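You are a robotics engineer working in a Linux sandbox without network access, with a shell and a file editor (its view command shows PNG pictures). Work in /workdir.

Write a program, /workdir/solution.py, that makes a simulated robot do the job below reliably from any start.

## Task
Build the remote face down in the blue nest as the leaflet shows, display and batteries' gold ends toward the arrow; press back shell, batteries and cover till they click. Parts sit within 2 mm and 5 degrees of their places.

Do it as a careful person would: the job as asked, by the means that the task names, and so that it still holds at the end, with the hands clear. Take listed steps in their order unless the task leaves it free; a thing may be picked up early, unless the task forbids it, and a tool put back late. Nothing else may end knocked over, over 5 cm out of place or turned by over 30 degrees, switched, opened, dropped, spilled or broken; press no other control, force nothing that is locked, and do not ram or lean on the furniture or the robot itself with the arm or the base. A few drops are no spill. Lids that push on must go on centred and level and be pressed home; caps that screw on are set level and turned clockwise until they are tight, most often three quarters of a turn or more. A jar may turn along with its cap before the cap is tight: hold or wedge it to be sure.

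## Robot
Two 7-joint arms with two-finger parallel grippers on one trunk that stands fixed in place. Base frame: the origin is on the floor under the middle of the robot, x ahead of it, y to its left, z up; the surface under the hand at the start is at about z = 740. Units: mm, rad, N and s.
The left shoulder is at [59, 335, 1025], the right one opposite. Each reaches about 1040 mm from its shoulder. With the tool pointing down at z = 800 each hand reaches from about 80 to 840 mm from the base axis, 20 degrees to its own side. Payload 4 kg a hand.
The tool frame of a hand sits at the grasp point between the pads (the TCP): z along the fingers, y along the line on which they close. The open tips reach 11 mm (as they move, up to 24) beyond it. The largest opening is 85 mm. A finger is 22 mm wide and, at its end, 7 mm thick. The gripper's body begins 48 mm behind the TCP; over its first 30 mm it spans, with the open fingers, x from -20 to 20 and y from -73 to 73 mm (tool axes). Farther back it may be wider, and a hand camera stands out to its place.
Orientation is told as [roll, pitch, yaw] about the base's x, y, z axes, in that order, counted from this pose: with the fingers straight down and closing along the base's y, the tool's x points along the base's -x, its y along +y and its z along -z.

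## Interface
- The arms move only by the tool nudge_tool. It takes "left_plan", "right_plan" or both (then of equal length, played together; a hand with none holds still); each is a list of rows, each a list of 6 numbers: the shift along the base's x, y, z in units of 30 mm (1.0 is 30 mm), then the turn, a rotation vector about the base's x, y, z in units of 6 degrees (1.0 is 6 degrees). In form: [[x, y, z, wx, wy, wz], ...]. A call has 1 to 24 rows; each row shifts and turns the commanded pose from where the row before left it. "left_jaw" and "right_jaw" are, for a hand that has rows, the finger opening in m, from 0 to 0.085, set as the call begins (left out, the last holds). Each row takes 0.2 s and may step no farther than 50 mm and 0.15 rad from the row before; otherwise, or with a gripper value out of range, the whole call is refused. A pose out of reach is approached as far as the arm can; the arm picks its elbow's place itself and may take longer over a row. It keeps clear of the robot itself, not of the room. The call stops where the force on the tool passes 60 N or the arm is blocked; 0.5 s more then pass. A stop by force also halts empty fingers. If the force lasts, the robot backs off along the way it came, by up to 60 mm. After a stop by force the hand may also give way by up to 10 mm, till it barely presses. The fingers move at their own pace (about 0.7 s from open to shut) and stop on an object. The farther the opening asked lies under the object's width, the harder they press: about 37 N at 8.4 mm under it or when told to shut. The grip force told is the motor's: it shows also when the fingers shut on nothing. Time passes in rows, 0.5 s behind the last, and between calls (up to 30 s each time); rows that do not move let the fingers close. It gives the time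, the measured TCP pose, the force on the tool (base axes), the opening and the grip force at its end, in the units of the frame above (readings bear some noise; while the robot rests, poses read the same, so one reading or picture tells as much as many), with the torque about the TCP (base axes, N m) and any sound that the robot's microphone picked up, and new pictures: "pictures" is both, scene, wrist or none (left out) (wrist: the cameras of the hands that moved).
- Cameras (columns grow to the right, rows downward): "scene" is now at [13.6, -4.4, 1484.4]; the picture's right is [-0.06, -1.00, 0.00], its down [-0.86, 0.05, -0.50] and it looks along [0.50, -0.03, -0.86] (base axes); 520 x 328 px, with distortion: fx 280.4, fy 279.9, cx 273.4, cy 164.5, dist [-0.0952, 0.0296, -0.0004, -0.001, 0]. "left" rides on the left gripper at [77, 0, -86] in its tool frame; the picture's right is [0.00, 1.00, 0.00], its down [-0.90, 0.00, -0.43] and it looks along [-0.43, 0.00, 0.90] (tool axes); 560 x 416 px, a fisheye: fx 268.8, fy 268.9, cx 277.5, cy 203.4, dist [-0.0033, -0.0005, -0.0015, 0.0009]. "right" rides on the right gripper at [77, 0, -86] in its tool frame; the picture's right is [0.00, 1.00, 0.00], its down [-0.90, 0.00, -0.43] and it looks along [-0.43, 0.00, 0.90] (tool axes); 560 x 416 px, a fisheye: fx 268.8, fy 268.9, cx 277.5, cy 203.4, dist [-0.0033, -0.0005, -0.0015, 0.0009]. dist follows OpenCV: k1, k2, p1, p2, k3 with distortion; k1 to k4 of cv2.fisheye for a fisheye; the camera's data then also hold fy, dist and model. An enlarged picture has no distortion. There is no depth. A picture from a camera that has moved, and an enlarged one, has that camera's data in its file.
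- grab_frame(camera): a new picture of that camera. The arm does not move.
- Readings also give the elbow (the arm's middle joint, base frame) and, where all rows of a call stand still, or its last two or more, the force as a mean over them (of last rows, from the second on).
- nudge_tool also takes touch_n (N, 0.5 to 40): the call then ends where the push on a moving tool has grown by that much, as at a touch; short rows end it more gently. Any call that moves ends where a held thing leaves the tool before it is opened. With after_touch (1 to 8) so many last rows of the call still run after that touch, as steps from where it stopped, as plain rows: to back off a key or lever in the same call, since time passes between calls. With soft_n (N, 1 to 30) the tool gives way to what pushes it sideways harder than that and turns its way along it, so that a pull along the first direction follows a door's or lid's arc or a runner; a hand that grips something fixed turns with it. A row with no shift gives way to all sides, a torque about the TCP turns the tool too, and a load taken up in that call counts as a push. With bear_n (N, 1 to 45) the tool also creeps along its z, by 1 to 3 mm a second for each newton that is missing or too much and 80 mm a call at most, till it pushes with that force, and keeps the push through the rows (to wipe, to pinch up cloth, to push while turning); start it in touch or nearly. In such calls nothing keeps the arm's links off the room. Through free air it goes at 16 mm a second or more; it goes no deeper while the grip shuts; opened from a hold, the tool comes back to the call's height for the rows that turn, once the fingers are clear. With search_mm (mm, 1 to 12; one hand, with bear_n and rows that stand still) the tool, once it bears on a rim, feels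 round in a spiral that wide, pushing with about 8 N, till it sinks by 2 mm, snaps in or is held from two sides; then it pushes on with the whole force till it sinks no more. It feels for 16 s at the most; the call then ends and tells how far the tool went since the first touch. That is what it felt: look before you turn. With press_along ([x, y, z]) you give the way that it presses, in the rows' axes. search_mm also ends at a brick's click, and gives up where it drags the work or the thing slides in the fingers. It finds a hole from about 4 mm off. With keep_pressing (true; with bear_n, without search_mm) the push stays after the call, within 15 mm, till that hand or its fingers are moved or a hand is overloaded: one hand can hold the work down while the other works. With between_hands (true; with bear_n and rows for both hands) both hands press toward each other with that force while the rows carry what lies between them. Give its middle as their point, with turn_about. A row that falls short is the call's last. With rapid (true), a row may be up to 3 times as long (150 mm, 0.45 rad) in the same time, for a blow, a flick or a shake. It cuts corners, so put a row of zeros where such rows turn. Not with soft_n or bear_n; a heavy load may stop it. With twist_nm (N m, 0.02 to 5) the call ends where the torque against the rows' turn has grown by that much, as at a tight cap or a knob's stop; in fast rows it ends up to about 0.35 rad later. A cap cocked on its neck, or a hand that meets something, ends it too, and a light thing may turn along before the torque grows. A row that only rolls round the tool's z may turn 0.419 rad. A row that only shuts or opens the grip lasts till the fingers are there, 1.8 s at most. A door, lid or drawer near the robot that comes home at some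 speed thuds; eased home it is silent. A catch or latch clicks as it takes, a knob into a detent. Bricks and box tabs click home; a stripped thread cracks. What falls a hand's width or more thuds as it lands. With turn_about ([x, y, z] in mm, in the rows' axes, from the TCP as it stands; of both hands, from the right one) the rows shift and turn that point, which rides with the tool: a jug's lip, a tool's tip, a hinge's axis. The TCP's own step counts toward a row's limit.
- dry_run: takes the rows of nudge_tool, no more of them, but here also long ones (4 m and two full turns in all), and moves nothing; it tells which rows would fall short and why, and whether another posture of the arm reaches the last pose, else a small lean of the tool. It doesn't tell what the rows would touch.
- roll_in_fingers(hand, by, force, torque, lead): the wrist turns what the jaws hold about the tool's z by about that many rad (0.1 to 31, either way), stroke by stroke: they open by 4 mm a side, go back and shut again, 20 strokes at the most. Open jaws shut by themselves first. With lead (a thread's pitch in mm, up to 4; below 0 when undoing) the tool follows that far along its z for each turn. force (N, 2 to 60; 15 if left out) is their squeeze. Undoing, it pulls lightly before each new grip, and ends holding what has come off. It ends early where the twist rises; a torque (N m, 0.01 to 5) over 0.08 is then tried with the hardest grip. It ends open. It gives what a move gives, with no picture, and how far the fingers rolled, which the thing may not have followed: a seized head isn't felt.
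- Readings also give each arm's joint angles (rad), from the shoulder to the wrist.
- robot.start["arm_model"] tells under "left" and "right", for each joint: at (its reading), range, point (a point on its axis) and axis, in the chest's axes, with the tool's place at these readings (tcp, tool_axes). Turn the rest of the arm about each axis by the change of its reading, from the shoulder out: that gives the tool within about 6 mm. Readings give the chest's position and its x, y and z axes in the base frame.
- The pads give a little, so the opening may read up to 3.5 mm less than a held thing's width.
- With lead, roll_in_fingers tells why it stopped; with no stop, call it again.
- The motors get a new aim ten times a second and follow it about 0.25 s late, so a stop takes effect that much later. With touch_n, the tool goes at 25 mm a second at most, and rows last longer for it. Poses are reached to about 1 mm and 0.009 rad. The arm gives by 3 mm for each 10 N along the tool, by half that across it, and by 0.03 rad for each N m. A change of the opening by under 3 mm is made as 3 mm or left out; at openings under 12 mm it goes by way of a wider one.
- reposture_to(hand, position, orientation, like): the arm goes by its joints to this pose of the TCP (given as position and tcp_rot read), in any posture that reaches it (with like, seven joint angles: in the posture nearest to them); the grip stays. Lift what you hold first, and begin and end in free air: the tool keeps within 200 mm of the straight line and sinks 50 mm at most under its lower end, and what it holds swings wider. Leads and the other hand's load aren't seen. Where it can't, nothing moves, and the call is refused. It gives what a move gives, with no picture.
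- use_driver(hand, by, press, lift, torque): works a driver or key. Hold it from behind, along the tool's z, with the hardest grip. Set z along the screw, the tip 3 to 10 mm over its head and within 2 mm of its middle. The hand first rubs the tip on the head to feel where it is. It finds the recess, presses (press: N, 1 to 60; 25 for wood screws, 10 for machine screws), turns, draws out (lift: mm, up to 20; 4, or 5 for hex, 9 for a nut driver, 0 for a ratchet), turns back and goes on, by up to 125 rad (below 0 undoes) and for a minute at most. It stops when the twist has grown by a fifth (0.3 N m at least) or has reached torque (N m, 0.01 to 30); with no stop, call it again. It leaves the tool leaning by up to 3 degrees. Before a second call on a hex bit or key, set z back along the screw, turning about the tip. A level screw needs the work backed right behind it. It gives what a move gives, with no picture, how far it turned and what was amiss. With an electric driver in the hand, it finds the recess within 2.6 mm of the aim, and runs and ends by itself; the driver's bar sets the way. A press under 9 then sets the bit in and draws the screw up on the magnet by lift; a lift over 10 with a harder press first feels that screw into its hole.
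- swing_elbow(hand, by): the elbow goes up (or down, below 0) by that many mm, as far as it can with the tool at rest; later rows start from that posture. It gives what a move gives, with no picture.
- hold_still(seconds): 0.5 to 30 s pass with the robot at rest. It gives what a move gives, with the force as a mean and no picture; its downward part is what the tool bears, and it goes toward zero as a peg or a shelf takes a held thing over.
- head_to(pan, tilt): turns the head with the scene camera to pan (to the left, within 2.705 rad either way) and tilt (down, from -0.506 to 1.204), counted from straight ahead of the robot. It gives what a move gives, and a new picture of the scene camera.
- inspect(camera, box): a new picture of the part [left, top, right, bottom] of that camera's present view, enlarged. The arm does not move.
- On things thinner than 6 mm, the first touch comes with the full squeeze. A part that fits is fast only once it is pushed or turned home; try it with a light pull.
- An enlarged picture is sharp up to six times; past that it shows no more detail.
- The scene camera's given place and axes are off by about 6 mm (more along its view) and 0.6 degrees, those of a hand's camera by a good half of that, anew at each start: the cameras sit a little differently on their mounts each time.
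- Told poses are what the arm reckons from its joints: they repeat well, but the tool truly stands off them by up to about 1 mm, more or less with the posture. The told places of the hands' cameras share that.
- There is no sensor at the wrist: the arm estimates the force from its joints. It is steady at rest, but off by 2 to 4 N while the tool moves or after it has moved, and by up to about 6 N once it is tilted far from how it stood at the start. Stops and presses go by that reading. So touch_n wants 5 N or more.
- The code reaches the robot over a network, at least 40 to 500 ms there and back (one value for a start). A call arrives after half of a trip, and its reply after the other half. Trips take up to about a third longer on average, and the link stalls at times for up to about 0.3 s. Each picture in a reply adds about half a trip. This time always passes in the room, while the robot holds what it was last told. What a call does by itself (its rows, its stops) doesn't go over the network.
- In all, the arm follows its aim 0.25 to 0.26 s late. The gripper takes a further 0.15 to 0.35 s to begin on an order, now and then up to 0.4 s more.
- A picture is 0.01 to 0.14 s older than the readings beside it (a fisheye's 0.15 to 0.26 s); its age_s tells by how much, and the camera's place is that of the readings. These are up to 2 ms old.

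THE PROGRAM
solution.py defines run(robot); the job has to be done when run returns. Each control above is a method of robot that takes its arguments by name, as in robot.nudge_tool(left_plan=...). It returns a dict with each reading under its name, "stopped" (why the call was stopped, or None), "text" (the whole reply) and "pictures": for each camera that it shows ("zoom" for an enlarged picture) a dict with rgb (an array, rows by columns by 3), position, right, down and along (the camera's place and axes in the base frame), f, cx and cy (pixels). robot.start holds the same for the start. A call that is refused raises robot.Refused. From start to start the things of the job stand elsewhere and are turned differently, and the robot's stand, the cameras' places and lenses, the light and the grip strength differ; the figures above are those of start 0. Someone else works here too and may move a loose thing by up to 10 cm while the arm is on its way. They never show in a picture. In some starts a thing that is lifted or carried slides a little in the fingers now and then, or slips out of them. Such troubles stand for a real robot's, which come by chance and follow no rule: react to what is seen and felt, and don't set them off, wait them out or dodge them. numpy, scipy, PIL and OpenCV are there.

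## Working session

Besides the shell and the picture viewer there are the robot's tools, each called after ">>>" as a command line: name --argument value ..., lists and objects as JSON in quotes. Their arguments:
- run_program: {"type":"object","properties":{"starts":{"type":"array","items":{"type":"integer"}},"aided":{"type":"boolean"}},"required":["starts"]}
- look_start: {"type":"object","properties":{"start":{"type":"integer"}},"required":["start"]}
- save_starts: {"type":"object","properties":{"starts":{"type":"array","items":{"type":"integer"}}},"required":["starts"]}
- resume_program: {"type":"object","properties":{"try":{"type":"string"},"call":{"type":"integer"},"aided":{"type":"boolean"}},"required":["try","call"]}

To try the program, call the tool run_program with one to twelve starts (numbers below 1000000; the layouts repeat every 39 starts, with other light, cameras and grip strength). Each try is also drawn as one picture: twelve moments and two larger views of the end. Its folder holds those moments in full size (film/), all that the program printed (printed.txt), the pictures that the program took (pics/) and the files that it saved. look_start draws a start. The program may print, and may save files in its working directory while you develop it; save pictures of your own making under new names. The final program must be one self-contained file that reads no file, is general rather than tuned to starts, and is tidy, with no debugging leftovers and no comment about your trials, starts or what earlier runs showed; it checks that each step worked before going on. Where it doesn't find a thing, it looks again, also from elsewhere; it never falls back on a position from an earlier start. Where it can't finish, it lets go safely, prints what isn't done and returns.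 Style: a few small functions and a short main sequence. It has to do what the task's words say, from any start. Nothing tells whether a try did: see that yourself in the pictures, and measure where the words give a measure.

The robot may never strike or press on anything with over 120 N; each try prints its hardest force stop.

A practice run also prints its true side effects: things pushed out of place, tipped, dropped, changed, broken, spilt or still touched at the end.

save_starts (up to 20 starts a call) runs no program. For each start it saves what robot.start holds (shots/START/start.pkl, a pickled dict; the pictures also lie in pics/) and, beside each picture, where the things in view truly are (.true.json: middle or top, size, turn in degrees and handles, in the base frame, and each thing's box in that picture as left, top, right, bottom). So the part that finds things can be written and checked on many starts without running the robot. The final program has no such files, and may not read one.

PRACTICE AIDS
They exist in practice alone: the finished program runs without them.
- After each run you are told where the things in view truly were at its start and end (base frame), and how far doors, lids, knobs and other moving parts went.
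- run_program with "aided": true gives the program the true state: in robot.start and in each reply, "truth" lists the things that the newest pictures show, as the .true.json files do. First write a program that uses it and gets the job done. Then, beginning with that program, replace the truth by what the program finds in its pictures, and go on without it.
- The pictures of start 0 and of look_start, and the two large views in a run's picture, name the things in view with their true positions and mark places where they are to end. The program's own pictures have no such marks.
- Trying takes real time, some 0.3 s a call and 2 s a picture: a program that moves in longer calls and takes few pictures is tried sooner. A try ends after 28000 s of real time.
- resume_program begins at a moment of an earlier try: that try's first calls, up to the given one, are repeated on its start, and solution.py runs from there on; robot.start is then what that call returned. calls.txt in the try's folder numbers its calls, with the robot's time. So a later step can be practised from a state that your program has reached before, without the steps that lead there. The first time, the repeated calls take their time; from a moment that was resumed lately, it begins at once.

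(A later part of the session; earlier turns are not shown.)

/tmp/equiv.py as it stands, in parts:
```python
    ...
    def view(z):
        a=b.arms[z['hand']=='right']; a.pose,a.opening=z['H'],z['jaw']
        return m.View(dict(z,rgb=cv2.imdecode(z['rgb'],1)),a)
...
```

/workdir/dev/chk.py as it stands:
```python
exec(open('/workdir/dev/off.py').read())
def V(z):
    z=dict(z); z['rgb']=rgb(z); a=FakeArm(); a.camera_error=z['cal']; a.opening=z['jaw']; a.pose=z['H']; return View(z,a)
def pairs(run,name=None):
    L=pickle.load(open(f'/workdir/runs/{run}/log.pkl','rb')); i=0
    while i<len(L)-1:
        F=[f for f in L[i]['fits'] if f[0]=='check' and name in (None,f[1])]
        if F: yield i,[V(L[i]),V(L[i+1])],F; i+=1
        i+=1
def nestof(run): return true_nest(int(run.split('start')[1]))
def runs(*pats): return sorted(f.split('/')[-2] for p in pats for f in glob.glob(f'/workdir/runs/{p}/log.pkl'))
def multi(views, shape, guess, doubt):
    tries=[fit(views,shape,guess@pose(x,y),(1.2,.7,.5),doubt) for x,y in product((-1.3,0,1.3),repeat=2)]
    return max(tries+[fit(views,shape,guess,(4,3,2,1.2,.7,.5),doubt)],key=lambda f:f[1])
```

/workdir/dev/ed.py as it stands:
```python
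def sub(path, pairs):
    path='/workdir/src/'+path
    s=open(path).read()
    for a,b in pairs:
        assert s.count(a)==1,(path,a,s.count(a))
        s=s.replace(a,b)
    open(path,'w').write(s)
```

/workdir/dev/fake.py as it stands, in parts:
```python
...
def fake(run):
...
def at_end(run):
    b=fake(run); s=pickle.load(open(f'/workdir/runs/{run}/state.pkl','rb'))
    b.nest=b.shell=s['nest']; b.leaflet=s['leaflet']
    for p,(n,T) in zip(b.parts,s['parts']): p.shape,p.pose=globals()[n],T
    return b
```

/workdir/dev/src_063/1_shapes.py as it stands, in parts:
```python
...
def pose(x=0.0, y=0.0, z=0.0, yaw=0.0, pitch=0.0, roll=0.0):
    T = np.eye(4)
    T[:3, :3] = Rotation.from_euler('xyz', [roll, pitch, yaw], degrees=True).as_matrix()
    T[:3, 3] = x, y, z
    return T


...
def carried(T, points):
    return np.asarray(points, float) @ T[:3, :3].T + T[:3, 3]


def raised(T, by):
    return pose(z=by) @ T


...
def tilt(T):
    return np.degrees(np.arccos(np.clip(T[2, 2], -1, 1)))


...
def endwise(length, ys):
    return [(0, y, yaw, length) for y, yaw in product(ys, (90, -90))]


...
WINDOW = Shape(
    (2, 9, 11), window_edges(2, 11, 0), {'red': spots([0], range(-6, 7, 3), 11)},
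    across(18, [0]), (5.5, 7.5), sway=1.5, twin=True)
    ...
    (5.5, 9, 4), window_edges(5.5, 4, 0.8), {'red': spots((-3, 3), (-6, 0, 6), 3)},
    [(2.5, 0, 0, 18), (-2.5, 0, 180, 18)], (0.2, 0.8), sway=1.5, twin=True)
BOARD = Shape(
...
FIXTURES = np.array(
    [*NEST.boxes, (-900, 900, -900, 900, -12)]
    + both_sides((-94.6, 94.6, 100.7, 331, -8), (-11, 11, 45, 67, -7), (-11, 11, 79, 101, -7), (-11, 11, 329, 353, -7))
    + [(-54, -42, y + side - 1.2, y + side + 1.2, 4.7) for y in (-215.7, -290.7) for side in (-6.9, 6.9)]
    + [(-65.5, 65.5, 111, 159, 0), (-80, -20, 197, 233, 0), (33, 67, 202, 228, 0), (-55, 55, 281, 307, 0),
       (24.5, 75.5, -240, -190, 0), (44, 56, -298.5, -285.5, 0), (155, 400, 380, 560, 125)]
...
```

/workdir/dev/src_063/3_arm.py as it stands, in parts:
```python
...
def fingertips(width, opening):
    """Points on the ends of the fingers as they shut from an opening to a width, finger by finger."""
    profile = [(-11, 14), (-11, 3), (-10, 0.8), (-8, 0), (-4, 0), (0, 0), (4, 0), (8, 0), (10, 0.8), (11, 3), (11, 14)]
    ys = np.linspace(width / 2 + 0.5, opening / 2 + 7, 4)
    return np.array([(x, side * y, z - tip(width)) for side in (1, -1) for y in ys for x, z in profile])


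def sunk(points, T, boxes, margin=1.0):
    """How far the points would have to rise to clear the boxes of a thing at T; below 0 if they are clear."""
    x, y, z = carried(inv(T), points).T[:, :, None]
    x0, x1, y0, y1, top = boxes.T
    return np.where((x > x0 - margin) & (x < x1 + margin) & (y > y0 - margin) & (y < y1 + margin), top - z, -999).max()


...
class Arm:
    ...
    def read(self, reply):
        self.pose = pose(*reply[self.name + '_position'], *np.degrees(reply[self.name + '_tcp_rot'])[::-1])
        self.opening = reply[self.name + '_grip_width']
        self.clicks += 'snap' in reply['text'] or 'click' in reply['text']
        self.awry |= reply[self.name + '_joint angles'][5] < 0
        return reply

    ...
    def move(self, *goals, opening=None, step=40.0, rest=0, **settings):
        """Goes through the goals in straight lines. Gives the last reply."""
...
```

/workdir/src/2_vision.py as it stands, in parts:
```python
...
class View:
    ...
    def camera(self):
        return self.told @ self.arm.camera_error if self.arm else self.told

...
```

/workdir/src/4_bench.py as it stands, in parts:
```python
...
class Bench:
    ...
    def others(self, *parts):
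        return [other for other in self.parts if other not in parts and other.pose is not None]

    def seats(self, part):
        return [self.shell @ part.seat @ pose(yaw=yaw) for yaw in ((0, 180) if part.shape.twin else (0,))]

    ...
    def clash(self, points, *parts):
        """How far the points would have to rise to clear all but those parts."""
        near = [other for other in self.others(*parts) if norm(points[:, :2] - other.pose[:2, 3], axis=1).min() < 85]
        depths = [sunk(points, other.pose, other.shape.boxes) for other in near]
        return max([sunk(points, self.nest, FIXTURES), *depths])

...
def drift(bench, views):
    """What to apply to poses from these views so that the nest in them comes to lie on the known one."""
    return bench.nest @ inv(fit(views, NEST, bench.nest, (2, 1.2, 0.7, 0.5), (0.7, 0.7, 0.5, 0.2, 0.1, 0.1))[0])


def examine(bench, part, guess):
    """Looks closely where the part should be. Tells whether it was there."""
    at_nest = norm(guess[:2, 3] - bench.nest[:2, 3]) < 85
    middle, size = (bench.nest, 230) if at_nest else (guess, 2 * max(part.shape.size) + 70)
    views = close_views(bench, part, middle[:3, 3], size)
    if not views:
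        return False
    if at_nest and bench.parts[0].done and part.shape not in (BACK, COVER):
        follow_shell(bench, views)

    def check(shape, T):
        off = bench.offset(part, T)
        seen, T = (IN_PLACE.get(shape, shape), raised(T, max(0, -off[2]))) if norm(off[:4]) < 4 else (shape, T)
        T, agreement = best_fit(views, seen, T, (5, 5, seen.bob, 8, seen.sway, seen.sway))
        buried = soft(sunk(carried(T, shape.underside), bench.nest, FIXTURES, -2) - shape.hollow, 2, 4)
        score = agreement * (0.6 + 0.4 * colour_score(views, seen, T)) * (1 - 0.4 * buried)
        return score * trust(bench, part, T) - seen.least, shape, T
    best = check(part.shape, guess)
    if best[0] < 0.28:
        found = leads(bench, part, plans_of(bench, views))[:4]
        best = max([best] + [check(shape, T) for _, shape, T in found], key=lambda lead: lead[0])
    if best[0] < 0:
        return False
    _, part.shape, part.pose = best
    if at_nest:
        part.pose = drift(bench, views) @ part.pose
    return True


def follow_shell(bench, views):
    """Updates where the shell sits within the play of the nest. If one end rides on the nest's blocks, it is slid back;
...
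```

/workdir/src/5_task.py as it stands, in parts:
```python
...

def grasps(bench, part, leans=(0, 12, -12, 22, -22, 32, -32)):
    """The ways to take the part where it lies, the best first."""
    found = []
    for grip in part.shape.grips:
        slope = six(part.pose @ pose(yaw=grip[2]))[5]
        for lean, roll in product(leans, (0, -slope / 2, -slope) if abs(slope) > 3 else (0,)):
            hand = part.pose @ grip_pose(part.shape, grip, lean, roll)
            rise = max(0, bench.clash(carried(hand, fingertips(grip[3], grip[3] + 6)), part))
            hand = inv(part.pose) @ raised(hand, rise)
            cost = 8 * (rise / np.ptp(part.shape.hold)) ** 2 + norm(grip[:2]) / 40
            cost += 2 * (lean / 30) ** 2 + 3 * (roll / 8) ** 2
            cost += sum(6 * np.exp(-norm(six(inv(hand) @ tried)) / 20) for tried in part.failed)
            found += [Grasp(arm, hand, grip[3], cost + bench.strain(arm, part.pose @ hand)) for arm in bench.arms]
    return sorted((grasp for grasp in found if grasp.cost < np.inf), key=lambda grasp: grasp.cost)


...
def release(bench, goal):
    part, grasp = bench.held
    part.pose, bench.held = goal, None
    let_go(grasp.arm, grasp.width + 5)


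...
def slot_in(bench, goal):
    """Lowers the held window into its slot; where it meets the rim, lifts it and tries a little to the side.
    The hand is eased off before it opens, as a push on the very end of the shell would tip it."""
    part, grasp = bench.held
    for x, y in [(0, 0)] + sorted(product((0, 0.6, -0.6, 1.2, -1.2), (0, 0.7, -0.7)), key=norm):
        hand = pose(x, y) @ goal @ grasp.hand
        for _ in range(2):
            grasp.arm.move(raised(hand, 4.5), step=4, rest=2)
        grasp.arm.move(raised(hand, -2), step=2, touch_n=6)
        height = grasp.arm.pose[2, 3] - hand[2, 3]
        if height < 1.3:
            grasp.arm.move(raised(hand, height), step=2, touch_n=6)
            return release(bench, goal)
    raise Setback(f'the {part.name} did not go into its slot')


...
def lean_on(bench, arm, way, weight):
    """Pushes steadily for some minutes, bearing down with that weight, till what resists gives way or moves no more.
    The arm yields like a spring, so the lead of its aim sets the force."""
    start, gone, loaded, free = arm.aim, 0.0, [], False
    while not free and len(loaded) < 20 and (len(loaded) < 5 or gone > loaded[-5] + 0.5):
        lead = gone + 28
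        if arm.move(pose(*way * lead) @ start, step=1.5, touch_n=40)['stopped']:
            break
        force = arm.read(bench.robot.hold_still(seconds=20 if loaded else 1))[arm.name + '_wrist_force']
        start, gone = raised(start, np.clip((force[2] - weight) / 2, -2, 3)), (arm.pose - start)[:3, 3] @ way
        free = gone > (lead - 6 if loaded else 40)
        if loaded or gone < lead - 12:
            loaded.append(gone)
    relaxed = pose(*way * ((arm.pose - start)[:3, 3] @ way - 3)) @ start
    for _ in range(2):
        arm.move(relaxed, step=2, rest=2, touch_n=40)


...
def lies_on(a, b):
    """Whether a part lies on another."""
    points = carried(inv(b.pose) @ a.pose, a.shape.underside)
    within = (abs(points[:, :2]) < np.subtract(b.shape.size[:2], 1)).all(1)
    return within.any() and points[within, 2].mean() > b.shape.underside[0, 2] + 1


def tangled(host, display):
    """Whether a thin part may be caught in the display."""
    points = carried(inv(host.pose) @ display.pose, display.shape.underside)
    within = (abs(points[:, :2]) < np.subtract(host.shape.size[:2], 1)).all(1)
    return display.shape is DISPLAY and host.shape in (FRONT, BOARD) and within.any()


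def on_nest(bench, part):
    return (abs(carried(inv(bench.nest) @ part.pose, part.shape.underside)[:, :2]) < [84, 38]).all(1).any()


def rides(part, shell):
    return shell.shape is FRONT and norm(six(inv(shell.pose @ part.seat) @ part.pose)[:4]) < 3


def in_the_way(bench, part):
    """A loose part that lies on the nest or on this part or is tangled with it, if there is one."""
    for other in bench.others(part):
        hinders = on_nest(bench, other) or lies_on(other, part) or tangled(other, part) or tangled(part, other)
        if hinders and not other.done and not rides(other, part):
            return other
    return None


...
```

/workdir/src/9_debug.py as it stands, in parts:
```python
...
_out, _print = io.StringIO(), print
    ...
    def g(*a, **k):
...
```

```bash
cd /workdir && cat src/2_vision.py
```

```text
# ---------------------------------------------------------------- seeing


def soft(value, low, high):
    return np.clip((value - low) / (high - low), 0, 1)


def sample(image, pixels):
    return cv2.remap(image, pixels.astype(np.float32), None, cv2.INTER_LINEAR, borderMode=cv2.BORDER_REPLICATE)


class View:
    """An enlarged picture, with the camera that took it and, for a hand's camera, the arm."""

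    def __init__(self, picture, arm=None):
        self.arm, self.rgb = arm, picture['rgb']
        self.focal, self.centre = picture['f'], np.array([picture['cx'], picture['cy']])
        self.told = camera_pose(picture)
        self.smooth = cv2.GaussianBlur(self.rgb.astype(np.float32) + 8, (0, 0), 1.0)
        self.light = np.log(self.smooth)
        self.clear = np.pad(np.ones(np.subtract(self.rgb.shape[:2], 10), np.uint8), 5)
        if arm:
            self.hand, self.opening = arm.pose, arm.opening

    @property
    def camera(self):
        return self.told @ self.arm.camera_error if self.arm else self.told

    def pixels(self, points):
        seen = carried(inv(self.camera), points)
        return self.centre + self.focal * seen[..., :2] / np.maximum(seen[..., 2:], 1)

    def shows(self, points):
        """Which points lie in the picture and not behind the gripper or a blanked thing."""
        column, row = np.moveaxis(self.pixels(points).clip(0, np.array(self.clear.shape[::-1]) - 1).astype(int), -1, 0)
        clear = self.clear[row, column] > 0
        if self.arm:
            eye = carried(inv(self.hand), self.camera[:3, 3])
            ray = carried(inv(self.hand), points) - eye
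            for x in (-12, 12):
                share = (x - eye[0]) / np.maximum(ray[..., 0], 1e-3)
                gap, z = self.opening / 2 - abs(eye[1] + share * ray[..., 1]), eye[2] + share * ray[..., 2]
                between = (gap > np.where(z > 15, min(8, self.opening / 8), 0.7)) & (z < 42)
                clear &= (share > 1) | (z < -tip(self.opening) - 1) | between
        return clear

    def blank(self, shape, T):
        """Leaves out what lies behind a thing from now on."""
        length, width, height = np.add(shape.size, 1)
        corners = product((-length, length), (-width, width), (shape.underside[0, 2], height))
        cv2.fillConvexPoly(self.clear, cv2.convexHull(self.pixels(carried(T, list(corners))).astype(np.int32)), 0)

    @cached_property
    def tints(self):
        """Red and blue against green, and lightness, all counted from the table's."""
        red, green, blue = np.moveaxis(self.light, 2, 0)
        tints = np.dstack([red - green, blue - green, (red + green + blue) / 3])
        table = tints[(abs(tints[..., 0] + 0.18) < 0.1) & (abs(tints[..., 1] + 0.1) < 0.07)]
        return tints - (np.median(table, 0) if len(table) > 3000 else [-0.18, -0.1, np.median(tints[..., 2])])


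def camera_pose(picture):
    left, _, right = np.linalg.svd(np.column_stack([picture['right'], picture['down'], picture['along']]))
    T = pose(*picture['position'])
    T[:3, :3] = left @ right
    return T


def colour_share(tints, colour):
    """From 0 to 1, how surely the tints are of that colour."""
    red, blue, light = np.moveaxis(tints, -1, 0)
    tests = {
        'other': lambda: 1 - tests['white'](),
        'white': lambda: soft(np.hypot(red - 0.15, blue - 0.1), 0.11, 0.06) * soft(light, -0.3, 0.1),
        'grey': lambda: soft(np.hypot(red - 0.09, blue - 0.16), 0.1, 0.05) * soft(light, -0.3, -0.05),
        'pale': lambda: soft(np.hypot(red - 0.055, blue - 0.06), 0.07, 0.035) * soft(light, -0.4, -0.15),
        'dark': lambda: soft(light, -0.1, -0.3),
        'blue': lambda: soft(blue - red, 0.25, 0.45) * soft(blue, 0.2, 0.3),
        'green': lambda: soft(red + blue, -0.05, -0.25) * soft(red, 0.1, 0),
        'gold': lambda: soft(red - blue, 0.4, 0.7) * soft(2 * red + 1.6 * blue, 0.1, -0.1),
        'orange': lambda: soft(red - blue, 0.3, 0.55) * soft(red, 0.3, 0.4) * soft(2 * red + 1.6 * blue, 0, 0.2),
        'red': lambda: soft(red, 0.3, 0.55) * soft(blue, -0.1, 0.05)}
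    return tests[colour]().astype(np.float32)


def outline(shape, T, eye):
    """The edge samples as they stand out for an eye: points and tangents in the part's frame, and shades.
    Where a side shows as so thin a strip that its two edges cannot be told apart, they are left out."""
    eye = carried(inv(T), eye)
    roll = pose(roll=np.degrees(np.arctan2(-eye[1], eye[2])) if shape.rolls else 0)[:3, :3]
    eye = eye @ roll
    x, y, low, high, nx, ny, shade = shape.edges.T
    strip = (nx * (eye[0] - x) + ny * (eye[1] - y)) * (high - low) / eye[2]
    plain = (strip < 0.3) | (strip > 1.1) | (shade >= RED)
    points, tangents = np.c_[x, y, np.where(strip > 0, low, high)], np.c_[-ny, nx, 0 * nx]
    return points[plain] @ roll.T, tangents[plain] @ roll.T, shade[plain].astype(int)


def peak(curves, merit):
    """For each curve, the place and height of its summit of most merit; the height is 0 where it has none."""
    before, here, after = curves[:, :-2], curves[:, 1:-1], curves[:, 2:]
    merit = merit[:, 1:-1] * (here >= before) * (here >= after)
    best = np.arange(len(curves)), merit.argmax(1)
    before, here, after = before[best], here[best], after[best]
    fraction = np.clip((before - after) / np.minimum(before - 2 * here + after, -1e-6) / 2, -0.5, 0.5)
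    return best[1] + 1 + fraction, here * (merit[best] > 0)


def match(view, shape, T, reach):
    """Seeks each edge sample within reach of where T puts it. Gives the samples in view, the pixels at which they
    were found, their normals per mm and how clear they were."""
    points, tangents, shade = outline(shape, T, view.camera[:3, 3])
    shown = view.shows(carried(T, points))
    if shown.sum() < 3:
        return np.zeros((0, 3)), np.zeros((0, 2)), np.zeros((0, 2)), np.zeros(0)
    points, tangents, shade = points[shown], tangents[shown], shade[shown]
    pixels = view.pixels(carried(T, points))
    along = view.pixels(carried(T, points + tangents)) - pixels
    along /= norm(along, axis=1, keepdims=True)
    inward = np.c_[along[:, 1], -along[:, 0]]
    scale = view.focal / carried(inv(view.camera) @ T, points)[:, 2].clip(20)
    span = int(reach * np.median(scale)) + 4
    steps = np.arange(-span, span + 1)
    tracks = pixels[:, None] + inward[:, None] * steps[:, None]
    profile = sum(sample(view.smooth, tracks + aside * along[:, None]) for aside in (-1.5, 0, 1.5)) / 3
    slope = np.gradient(np.log(profile), axis=1)
    strength = np.where(shade[:, None] == ANY, norm(slope, axis=2) / 1.5, (slope * CONTRASTS[shade, None]).sum(2))
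    rough, height = peak(strength, np.sqrt(strength.clip(0, 0.15)) * np.exp(-(steps / span) ** 2))
    steep = norm(np.gradient(profile, axis=1), axis=2)
    near = (abs(steps + span - rough[:, None]) < 0.7 * scale[:, None] + 1) * steep
    fine, found = peak(steep, near)
    shift = np.where(found > 0, fine, rough) - span
    return points, pixels + inward * shift[:, None], inward / scale[:, None], soft(height, 0.008, 0.03)


def misses(view, T, matched):
    """By how many mm the samples miss the edges that were found."""
    points, pixels, normals, _ = matched
    return ((view.pixels(carried(T, points)) - pixels) * normals).sum(1)


def solve(errors, weights, start, doubt, slack):
    """Least squares that ignores errors far beyond slack, with a pull of the unknowns toward 0 within doubt."""
    x, doubt = np.array(start, float), np.array(doubt, float)
    now = errors(x)
    slopes = np.column_stack([(errors(x + step) - now) / 0.01 for step in np.eye(len(x)) * 0.01])
    for widen in (4, 2, 1, 1):
        trusted = slopes.T * (weights / (1 + (now / slack / widen) ** 2) / (slack + 0.25) ** 2)
        step = -np.linalg.solve(trusted @ slopes + np.diag(doubt ** -2.0), trusted @ now + x / doubt ** 2)
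        x, now = x + step, now + slopes @ step
    return x


def fit(views, shape, guess, reaches, doubt, shift=(0, 0)):
    """The pose that lays the shape's edges on those in the views, and the share of them that then agree."""
    x = np.r_[shift, 0, 0, 0, 0]
    for reach in reaches:
        matches = [match(view, shape, guess @ pose(*x), reach) for view in views]

        def errors(x):
            T = guess @ pose(*x)
            return np.concatenate([misses(view, T, matched) for view, matched in zip(views, matches)])
        weights = np.concatenate([matched[3] for matched in matches])
        x = solve(errors, weights, x, doubt, reach / 3)
    agree = weights * soft(abs(errors(x)), 0.7, 0.35)
    return guess @ pose(*x), agree.sum() / max(len(agree), len(shape.edges) / 2)


def best_fit(views, shape, guess, doubt):
    """The best of several fits round the guess, since a single one may catch on a neighbouring edge."""
    fits = [fit(views, shape, guess, (1.2, 0.7, 0.5), doubt, shift) for shift in product((0, 1.3, -1.3), repeat=2)]
    return max(fits + [fit(views, shape, guess, (4, 3, 2, 1.2, 0.7, 0.5), doubt)], key=lambda found: found[1])


def calibrate(arm, views, nest):
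    """Finds how the hand's camera sits on its mount from several views of the nest. Gives the nest's pose."""
    def sighting(view):
        fits = [fit([view], NEST, nest, (10, 6, 3, 1.5, 0.8), (15, 15, 8, 5, 1, 1), shift)
                for shift in product((0, 11, -11), repeat=2)]
        return max(fits, key=lambda found: found[1])[0]

    def errors(x):
        arm.camera_error, T = pose(*x[:6]), nest @ pose(x[6], x[7], 0, x[8])
        return np.concatenate([misses(view, T, matched) for view, matched in zip(views, matches)])
    x, seen = np.zeros(9), [sighting(view) for view in views]
    for reach, slack in ((0.8, 3), (1.5, 1.5), (0.8, 0.8), (0.5, 0.5)):
        matches = [match(view, NEST, T, reach) for view, T in zip(views, seen)]
        weights = np.concatenate([matched[3] for matched in matches])
        x = solve(errors, weights, x, (4, 4, 4, 0.5, 0.5, 0.5, 20, 20, 9), slack)
        arm.camera_error, seen = pose(*x[:6]), [nest @ pose(x[6], x[7], 0, x[8])] * len(views)
    if min(fit([view], NEST, seen[0], (1.2, 0.5), (1, 1, 1, 0.3, 0.1, 0.1))[1] for view in views) < 0.35:
        raise Setback(f'the views of the {arm.name} camera do not agree')
    return seen[0]


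def colour_score(views, shape, T):
    """How well the colours at T are those of the shape."""
    scores = []
    for colour, points in shape.colours.items():
        points = carried(T, points)
        shares = [colour_share(sample(view.tints, view.pixels(points)[None])[0], colour)[view.shows(points)]
                  for view in views]
        scores.append(max(share.sum() / len(points) for share in shares))
    return np.prod(scores)


class Plan:
    """A view redrawn from straight above at 1 mm a pixel, with how strongly edges run in each of 16 directions."""
    HALF, LEVEL = 330, TABLE + 11

    def __init__(self, view, allowed):
        self.view = view
        ray = view.camera[:3, :3] @ [*(np.array(view.rgb.shape[1::-1]) / 2 - view.centre) / view.focal, 1]
        self.corner = (view.camera[:3, 3] + ray * (self.LEVEL - view.camera[2, 3]) / ray[2])[:2] - self.HALF
        cells = np.moveaxis(np.mgrid[:2 * self.HALF, :2 * self.HALF], 0, 2)
        points = np.dstack([cells + self.corner, np.full(cells.shape[:2], self.LEVEL)])
        pixels, self.shown = view.pixels(points), view.shows(points)
        self.allowed = self.shown & allowed(view.camera[:3, 3], points)
        self.tints = sample(view.tints, pixels)
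        light = sample(view.light, pixels)
        slope = np.stack([cv2.Sobel(light, -1, 0, 1), cv2.Sobel(light, -1, 1, 0)], -1) / 8
        steepest = np.take_along_axis(slope, norm(slope, axis=3).argmax(2)[..., None, None], 2)[:, :, 0]
        self.edges = np.stack([self.directions(slope.mean(2), False), self.directions(steepest, True)])

    def directions(self, slope, either_way):
        size = norm(slope, axis=2)
        clear, layers = soft(size, 0.015, 0.06) * self.shown, []
        for turn in np.arange(16) * np.pi / 8:
            facing = -(slope @ np.float32([np.cos(turn), np.sin(turn)])) / (size + 1e-6)
            layer = clear * soft(abs(facing) if either_way else facing, 0.8, 0.96)
            layers.append(cv2.GaussianBlur(cv2.dilate(np.uint8(255 * layer), np.ones((3, 3))), (0, 0), 1.0))
        return np.stack(layers)

    def search(self, shape, count=3):
        """The likeliest level poses of the shape, with their scores."""
        size = 2 * self.HALF
        shares = {colour: cv2.blur(colour_share(self.tints, colour) * self.allowed, (3, 3)) for colour in shape.colours}
        main, anchor = next(iter(shape.colours.items()))
        anchor = np.mean(anchor, 0)[:2]
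        blot = max(3, int(np.ptp(shape.colours[main], axis=0).min(initial=99, where=[True, True, False])))
        cells = 2 * np.argwhere(cv2.blur(shares[main], (blot, blot))[::2, ::2] > 0.3)
        if not len(cells):
            return []
        cells = cells[::1 + len(cells) // 8000] @ [size, 1]
        edges = shape.edges[::1 + len(shape.edges) // 100]
        yaws = np.arange(0, 180 if shape.twin else 360, np.clip(250 / max(shape.size[:2]), 4, 10))
        scores = np.zeros((len(yaws), len(cells)))
        for score, yaw in zip(scores, yaws):
            turn = pose(yaw=yaw)[:2, :2]

            def taken(image, points, layers=0):
                offsets = np.round((points[:, :2] - anchor) @ turn.T).astype(int) @ [size, 1] + layers * size * size
                return image.ravel().take(cells[:, None] + offsets, mode='clip').mean(1)
            facing = np.degrees(np.arctan2(edges[:, 5], edges[:, 4])) + yaw + 180 * (edges[:, 6] == DARK)
            layers = np.round(facing / 22.5).astype(int) % 16 + 16 * ~np.isin(edges[:, 6], (LIGHT, DARK))
            score += taken(self.edges, edges, layers) / 255
            score += sum(taken(shares[c], np.array(p)) for c, p in shape.colours.items()) / len(shares) / 2
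        found = []
        for _ in range(count):
            i, j = np.unravel_index(scores.argmax(), scores.shape)
            at = pose(*(self.corner + divmod(cells[j], size)), self.LEVEL - shape.edges[:, 3].mean(), yaws[i])
            found.append((scores[i, j], at @ pose(*-anchor)))
            near = np.hypot(cells // size - cells[j] // size, cells % size - cells[j] % size) < 12
            scores[np.ix_(abs((yaws - yaws[i] + 180) % 360 - 180) < 30, near)] = 0
        return found


def candidates(plans, shape):
    """Poses at which the plans' views may show the shape, with their scores, the best first.
    As views from afar differ a little, each one has its own say on the edges."""
    views, found = [plan.view for plan in plans], []
    hits = sorted(((score, T, plan.view) for plan in plans for score, T in plan.search(shape)), key=lambda hit: -hit[0])
    for _, T, view in hits[:12]:
        ray = T[:3, 3] - view.camera[:3, 3]
        near = [v for v in views if v.shows(carried(T, shape.edges[:, :3])).mean() > 0.5] or [view]
        guesses = [pose(*ray * (TABLE + height - T[2, 3]) / ray[2]) @ T for height in (1, 7, 13, 19)]
        fits = [fit(near, shape, guess, (4, 3, 2, 1.2, 0.7), (5, 5, 4, 8, shape.sway, shape.sway)) for guess in guesses]
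        T, _ = max(fits, key=lambda fitted: fitted[1])
        if TABLE - 6 < T[2, 3] < TABLE + 42 and tilt(T) < 40:
            agreement = np.mean([fit([v], shape, T, (1.5, 0.7), (1, 1, 0.1, 0.5, 0.1, 0.1))[1] for v in near])
            found.append((agreement * (0.3 + 0.7 * colour_score(near, shape, T)), T))
    return sorted(found, key=lambda candidate: -candidate[0])
```

```bash
cd /workdir && grep -hE "^ *pick " runs/05[89]_*/dbg.txt runs/06[045]_*/dbg.txt | sed -E "s/^ *pick ([a-z]+).*, \(?(np.float64\()?(-?[0-9.]+)\)*$/\1 \3/" | awk '$2>6' | sort -k2 -n | tr '\n' ';'; echo; grep -n -A45 "insert infrared" runs/065_start221/dbg.txt | cut -c1-170 | head -70; cat dev/fake.py
```

```text
front 6.5;front 6.7;battery 7.0;front 7.4;infrared 8.6;front 10.1;battery 10.7;battery 11.3;infrared 15.4;display 15.6;keypad 15.6;infrared 16.9;front 17.6;infrared 17.7;front 22.0;front 36.2;battery 74.7;infrared 3657.8;infrared 3747.6;infrared 3940.0;infrared 4215.5;infrared 4247.3;infrared 4406.7;infrared 4454.9;infrared 4455.5;infrared 4723.5;infrared 4844.3;infrared 5333.0;infrared 5802.4;
"""fake(RUN) -> a Bench as after take_stock, from the debug log"""
exec(open('/workdir/dev/chk.py').read())
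import re
def fake(run):
    txt=open(f'/workdir/runs/{run}/dbg.txt').read()
    nums=lambda s:[float(x) for x in s.split()]
    class R: start=None
    R.start={'pictures':{'left':None,'right':None},'text':''}
    for h,s in (('left',1),('right',-1)): R.start.update({h+'_position':[370,280*s,1020],h+'_tcp_rot':[0,0,.3*s],h+'_grip_width':85,h+'_joint angles':[0,0,0,0,0,1,0]})
    b=Bench(R)
    m=re.search(r'^nest \[(.*?)\] leaflet \[(.*?)\]',txt,re.M); b.nest=b.shell=pose(*nums(m[1])); b.leaflet=b.nest@pose(*nums(m[2]))
    for p in b.parts:
        m=re.search(r'^    '+p.name+r' (\w+) \[(.*?)\]',txt,re.M)
        if m: p.shape=globals()[m[1]]; p.pose=b.nest@pose(*nums(m[2]))
    return b
def at_end(run):
    b=fake(run); s=pickle.load(open(f'/workdir/runs/{run}/state.pkl','rb'))
    b.nest=b.shell=s['nest']; b.leaflet=s['leaflet']
    for p,(n,T) in zip(b.parts,s['parts']): p.shape,p.pose=globals()[n],T
    return b
```

```bash
cd /workdir && cat > /tmp/e1.py <<'EOF'
exec(open('dev/ed.py').read())
sub('5_task.py',[
('''def grasps(bench, part, leans=(0, 12, -12, 22, -22, 32, -32)):
    """The ways to take the part where it lies, the best first."""''',
'''def grasps(bench, part, leans=(0, 12, -12, 22, -22, 32, -32), ignoring=None):
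    """The ways to take the part where it lies, the best first."""'''),
('fingertips(grip[3], grip[3] + 6)), part))','fingertips(grip[3], grip[3] + 6)), part, ignoring))'),
('''    """Lowers the held window into its slot; where it meets the rim, lifts it and tries a little to the side.
    The hand is eased off before it opens, as a push on the very end of the shell would tip it."""
    part, grasp = bench.held
    for x, y in [(0, 0)] + sorted(product((0, 0.6, -0.6, 1.2, -1.2), (0, 0.7, -0.7)), key=norm):
        hand = pose(x, y) @ goal @ grasp.hand
        for _ in range(2):
            grasp.arm.move(raised(hand, 4.5), step=4, rest=2)
        grasp.arm.move(raised(hand, -2), step=2, touch_n=6)
        height = grasp.arm.pose[2, 3] - hand[2, 3]
        if height < 1.3:
            grasp.arm.move(raised(hand, height), step=2, touch_n=6)
            return release(bench, goal)
    raise''',
'''    """Feels for the slot with the held window, which is in where it sinks well below the height of the rim.
    The hand is eased off before it opens, as a push on the very end of the shell would tip it."""
    part, grasp = bench.held
    around = sorted(product(np.arange(-2.4, 2.5, 0.6), (0, 0.7, -0.7)), key=lambda at: abs(at[0]) + 2 * abs(at[1]))
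    rim, untried = 3.1, around[:1] + around
    while untried:
        hand = pose(*untried.pop(0)) @ goal @ grasp.hand
        for _ in range(2):
            grasp.arm.move(raised(hand, rim + 1.5), step=4, rest=2)
        grasp.arm.move(raised(hand, -2), step=2, touch_n=6)
        height = grasp.arm.pose[2, 3] - hand[2, 3]
        if height < rim - 1.8:
            grasp.arm.move(raised(hand, height), step=2, touch_n=6)
            return release(bench, goal)
        if rim + 0.6 < height < 6.5:
            rim, untried = height, list(around)
    raise'''),
('''        force = arm.read(bench.robot.hold_still(seconds=20 if loaded else 1))[arm.name + '_wrist_force']
        start, gone = raised(start, np.clip((force[2] - weight) / 2, -2, 3)), (arm.pose - start)[:3, 3] @ way
''','''        reply = arm.read(bench.robot.hold_still(seconds=20 if loaded else 1))
        if reply['stopped']:
            arm.aim = arm.pose
            break
        excess = reply[arm.name + '_wrist_force'][2] - weight
        start, gone = raised(start, np.clip(excess / 2, -2, 3)), (arm.pose - start)[:3, 3] @ way
'''),
('''def in_the_way(bench, part):
    """A loose part that lies on the nest or on this part or is tangled with it, if there is one."""
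    for other in bench.others(part):
        hinders = on_nest(bench, other) or lies_on(other, part) or tangled(other, part) or tangled(part, other)
        if hinders and not other.done and not rides(other, part):
            return other
    return None
''','''def crowds(bench, other, part):
    """Whether the other part leaves no room for the fingers at this one."""
    def best(ignoring):
        return min((grasp.cost for grasp in grasps(bench, part, ignoring=ignoring)), default=np.inf)
    return bench.clash(carried(part.pose, part.shape.underside), part) > -999 and best(None) > best(other) + 20


def in_the_way(bench, part):
    """A loose part that lies on the nest or on this part, is tangled with it or crowds it, if there is one."""
    loose = [other for other in bench.others(part) if not other.done and not rides(other, part)]
    for other in loose:
        if on_nest(bench, other) or lies_on(other, part) or tangled(other, part) or tangled(part, other):
            return other
    return next((other for other in loose if crowds(bench, other, part)), None)
'''),
])
EOF
python /tmp/e1.py; grep -n "hold_still" -B3 -A6 runs/065_start218/calls.txt | sed -n 1,5p | cut -c1-200; grep -n "^ *209" runs/065_start218/calls.txt | cut -c1-400; grep -n "infrared" runs/065_start221/dbg.txt | cut -c1-200 | head -50
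```

```text
152-152 373.7 s nudge_tool
153-153 376.7 s nudge_tool
154-154 381.2 s nudge_tool
155:155 383.0 s hold_still
156-156 384.5 s nudge_tool
209:209 645.7 s hold_still
13:    infrared window WINDOW [   6.3 -258.    -8.9 -165.8    2.5    0.8]
95:locate infrared window 
97:      => infrared window WINDOW [   6.  -258.1   -6.9 -167.5    2.     1. ] 
98:pick infrared window ('left', array([-0. ,  0. , 29.9,  0. ,  0. , -0. ]), 18, np.float64(0.4))
125:Setback: the infrared window did not go into its slot
126:set_aside infrared window 
129:locate infrared window 
134:      => infrared window FALLEN_WINDOW [-57.4 -79.4 -11.5 168.3  -0.5   1.3] 
135:stand_up infrared window 
136:  set_aside infrared window 
137:    pick infrared window ('left', array([  4.1,   0.4,  41.9,   0. , -12. ,   0. ]), 18, np.float64(5802.4))
142:Setback: the grip on the infrared window missed
143:locate infrared window 
145:      => infrared window FALLEN_WINDOW [-58.7 -79.3 -11.9 168.9  -0.5   2. ] 
146:stand_up infrared window 
147:  set_aside infrared window 
148:    pick infrared window ('left', array([ 1.2,  0.5, 41.2,  0. , 12. ,  0. ]), 18, np.float64(5333.0))
153:Setback: the grip on the infrared window missed
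154:locate infrared window 
156:      => infrared window FALLEN_WINDOW [-58.3 -79.4 -10.8 168.4  -0.5   2.6] 
157:stand_up infrared window 
158:  set_aside infrared window 
159:    pick infrared window ('left', array([ 1.2,  0.6, 39.9, -0. , 12. ,  0. ]), 18, np.float64(4454.9))
164:Setback: the grip on the infrared window missed
165:locate infrared window 
167:      => infrared window FALLEN_WINDOW [-58.8 -79.5 -11.7 169.1  -0.6   3.6] 
168:stand_up infrared window 
169:  set_aside infrared window 
170:    pick infrared window ('left', array([ 1.2,  0.9, 40.5,  0. , 12. ,  0. ]), 18, np.float64(4844.3))
175:Setback: the grip on the infrared window missed
176:locate infrared window 
178:      => infrared window FALLEN_WINDOW [-58.2 -79.7 -10.8 168.3  -0.6   4. ] 
179:stand_up infrared window 
180:  set_aside infrared window 
181:    pick infrared window ('left', array([ 1.2,  1. , 39.8,  0. , 12. , -0. ]), 18, np.float64(4406.7))
186:Setback: the grip on the infrared window missed
187:locate infrared window 
189:      => infrared window FALLEN_WINDOW [-58.9 -79.6 -11.9 169.2  -0.8   4.8] 
190:stand_up infrared window 
191:  set_aside infrared window 
192:    pick infrared window ('left', array([ 1.3,  1.2, 40.3,  0. , 12. , -0. ]), 18, np.float64(4723.5))
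197:Setback: the grip on the infrared window missed
198:locate infrared window 
200:      => infrared window FALLEN_WINDOW [-58.2 -79.4 -10.8 168.3  -0.7   5. ] 
201:stand_up infrared window 
202:  set_aside infrared window 
203:    pick infrared window ('left', array([ 1.3,  1.2, 39. ,  0. , 12. , -0. ]), 18, np.float64(3940.0))
208:Setback: the grip on the infrared window missed
209:locate infrared window 
211:      => infrared window FALLEN_WINDOW [-58.9 -79.5 -11.8 169.   -0.9   5.6] 
```

```bash
cd /workdir && cat > /tmp/e2.py <<'EOF'
exec(open('dev/ed.py').read())
sub('5_task.py',[
('''    return bench.clash(carried(part.pose, part.shape.underside), part) > -999 and best(None) > best(other) + 20
''','''    gap = norm(other.pose[:2, 3] - part.pose[:2, 3]) - other.shape.size[0] - part.shape.size[0]
    return gap < 30 and best(None) > best(other) + 20
''')])
sub('1_shapes.py',[('''[(2.5, 0, 0, 18), (-2.5, 0, 180, 18)], (0.2, 0.8)''','''[(2.5, 0, 0, 18), (-2.5, 0, 180, 18)] + endwise(11, [0]), (0.2, 0.8)''')])
sub('4_bench.py',[('''    if at_nest:
        part.pose = drift(bench, views) @ part.pose
    return True
''','''    if at_nest:
        part.pose = drift(bench, views) @ part.pose
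    elif part.upright is WINDOW:
        part.pose = grounded(bench, part, views)
    return True
'''),
('''def examine(bench, part, guess):''','''def grounded(bench, part, views):
    """The height of a small part shows poorly. Gives its pose at the level of the fixture that it seems to rest on."""
    ray = part.pose[:3, 3] - np.mean([view.camera[:3, 3] for view in views], 0)
    rise = sunk(part.pose[None, :3, 3], bench.nest, FIXTURES)
    return pose(*ray * rise / ray[2]) @ part.pose if abs(rise) < 2.5 and tilt(part.pose) < 4 else part.pose


def examine(bench, part, guess):''')])
EOF
python /tmp/e2.py; ./build.sh debug; cat dev/chk.py | head -30
cat > dev/t_crowd.py <<'EOF'
exec(open('/workdir/dev/fake.py').read())
import glob,time,os
seen=set()
for d in sorted(glob.glob('/workdir/runs/0[3-6]*_start*'),reverse=True):
    run=os.path.basename(d); lay=int(run.split('start')[1])%39
    if lay in seen: continue
    try: b=fake(run)
    except Exception as e: continue
    if any(p.pose is None for p in b.parts): continue
    seen.add(lay); out=[]; t=time.process_time()
    for p in b.parts:
        c=min((g.cost for g in grasps(b,p)),default=np.inf)
        cr=[o.name for o in b.others(p) if not o.done and crowds(b,o,p)]
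        if c>10 or cr: out.append((p.name,round(c,1),cr))
        p.pose=b.seats(p)[0]; p.done=True
    _print(run,lay,out,round(time.process_time()-t,1))
b=at_end('065_start221'); w=b.parts[3]
_print(in_the_way(b,w), [round(g.cost,1) for g in grasps(b,w)[:5]], [round(g.cost,1) for g in grasps(b,w,ignoring=in_the_way(b,w))[:5]])
EOF
python dev/t_crowd.py 2>&1 | cut -c1-260
```

```text
1692 solution.py
exec(open('/workdir/dev/off.py').read())
def V(z):
    z=dict(z); z['rgb']=rgb(z); a=FakeArm(); a.camera_error=z['cal']; a.opening=z['jaw']; a.pose=z['H']; return View(z,a)
def pairs(run,name=None):
    L=pickle.load(open(f'/workdir/runs/{run}/log.pkl','rb')); i=0
    while i<len(L)-1:
        F=[f for f in L[i]['fits'] if f[0]=='check' and name in (None,f[1])]
        if F: yield i,[V(L[i]),V(L[i+1])],F; i+=1
        i+=1
def nestof(run): return true_nest(int(run.split('start')[1]))
def runs(*pats): return sorted(f.split('/')[-2] for p in pats for f in glob.glob(f'/workdir/runs/{p}/log.pkl'))
def multi(views, shape, guess, doubt):
    tries=[fit(views,shape,guess@pose(x,y),(1.2,.7,.5),doubt) for x,y in product((-1.3,0,1.3),repeat=2)]
    return max(tries+[fit(views,shape,guess,(4,3,2,1.2,.7,.5),doubt)],key=lambda f:f[1])
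Traceback (most recent call last):
  File "/workdir/dev/t_crowd.py", line 16, in <module>
    _print(run,lay,out,round(time.process_time()-t,1))
    ^^^^^^
NameError: name '_print' is not defined. Did you mean: 'print'?
```

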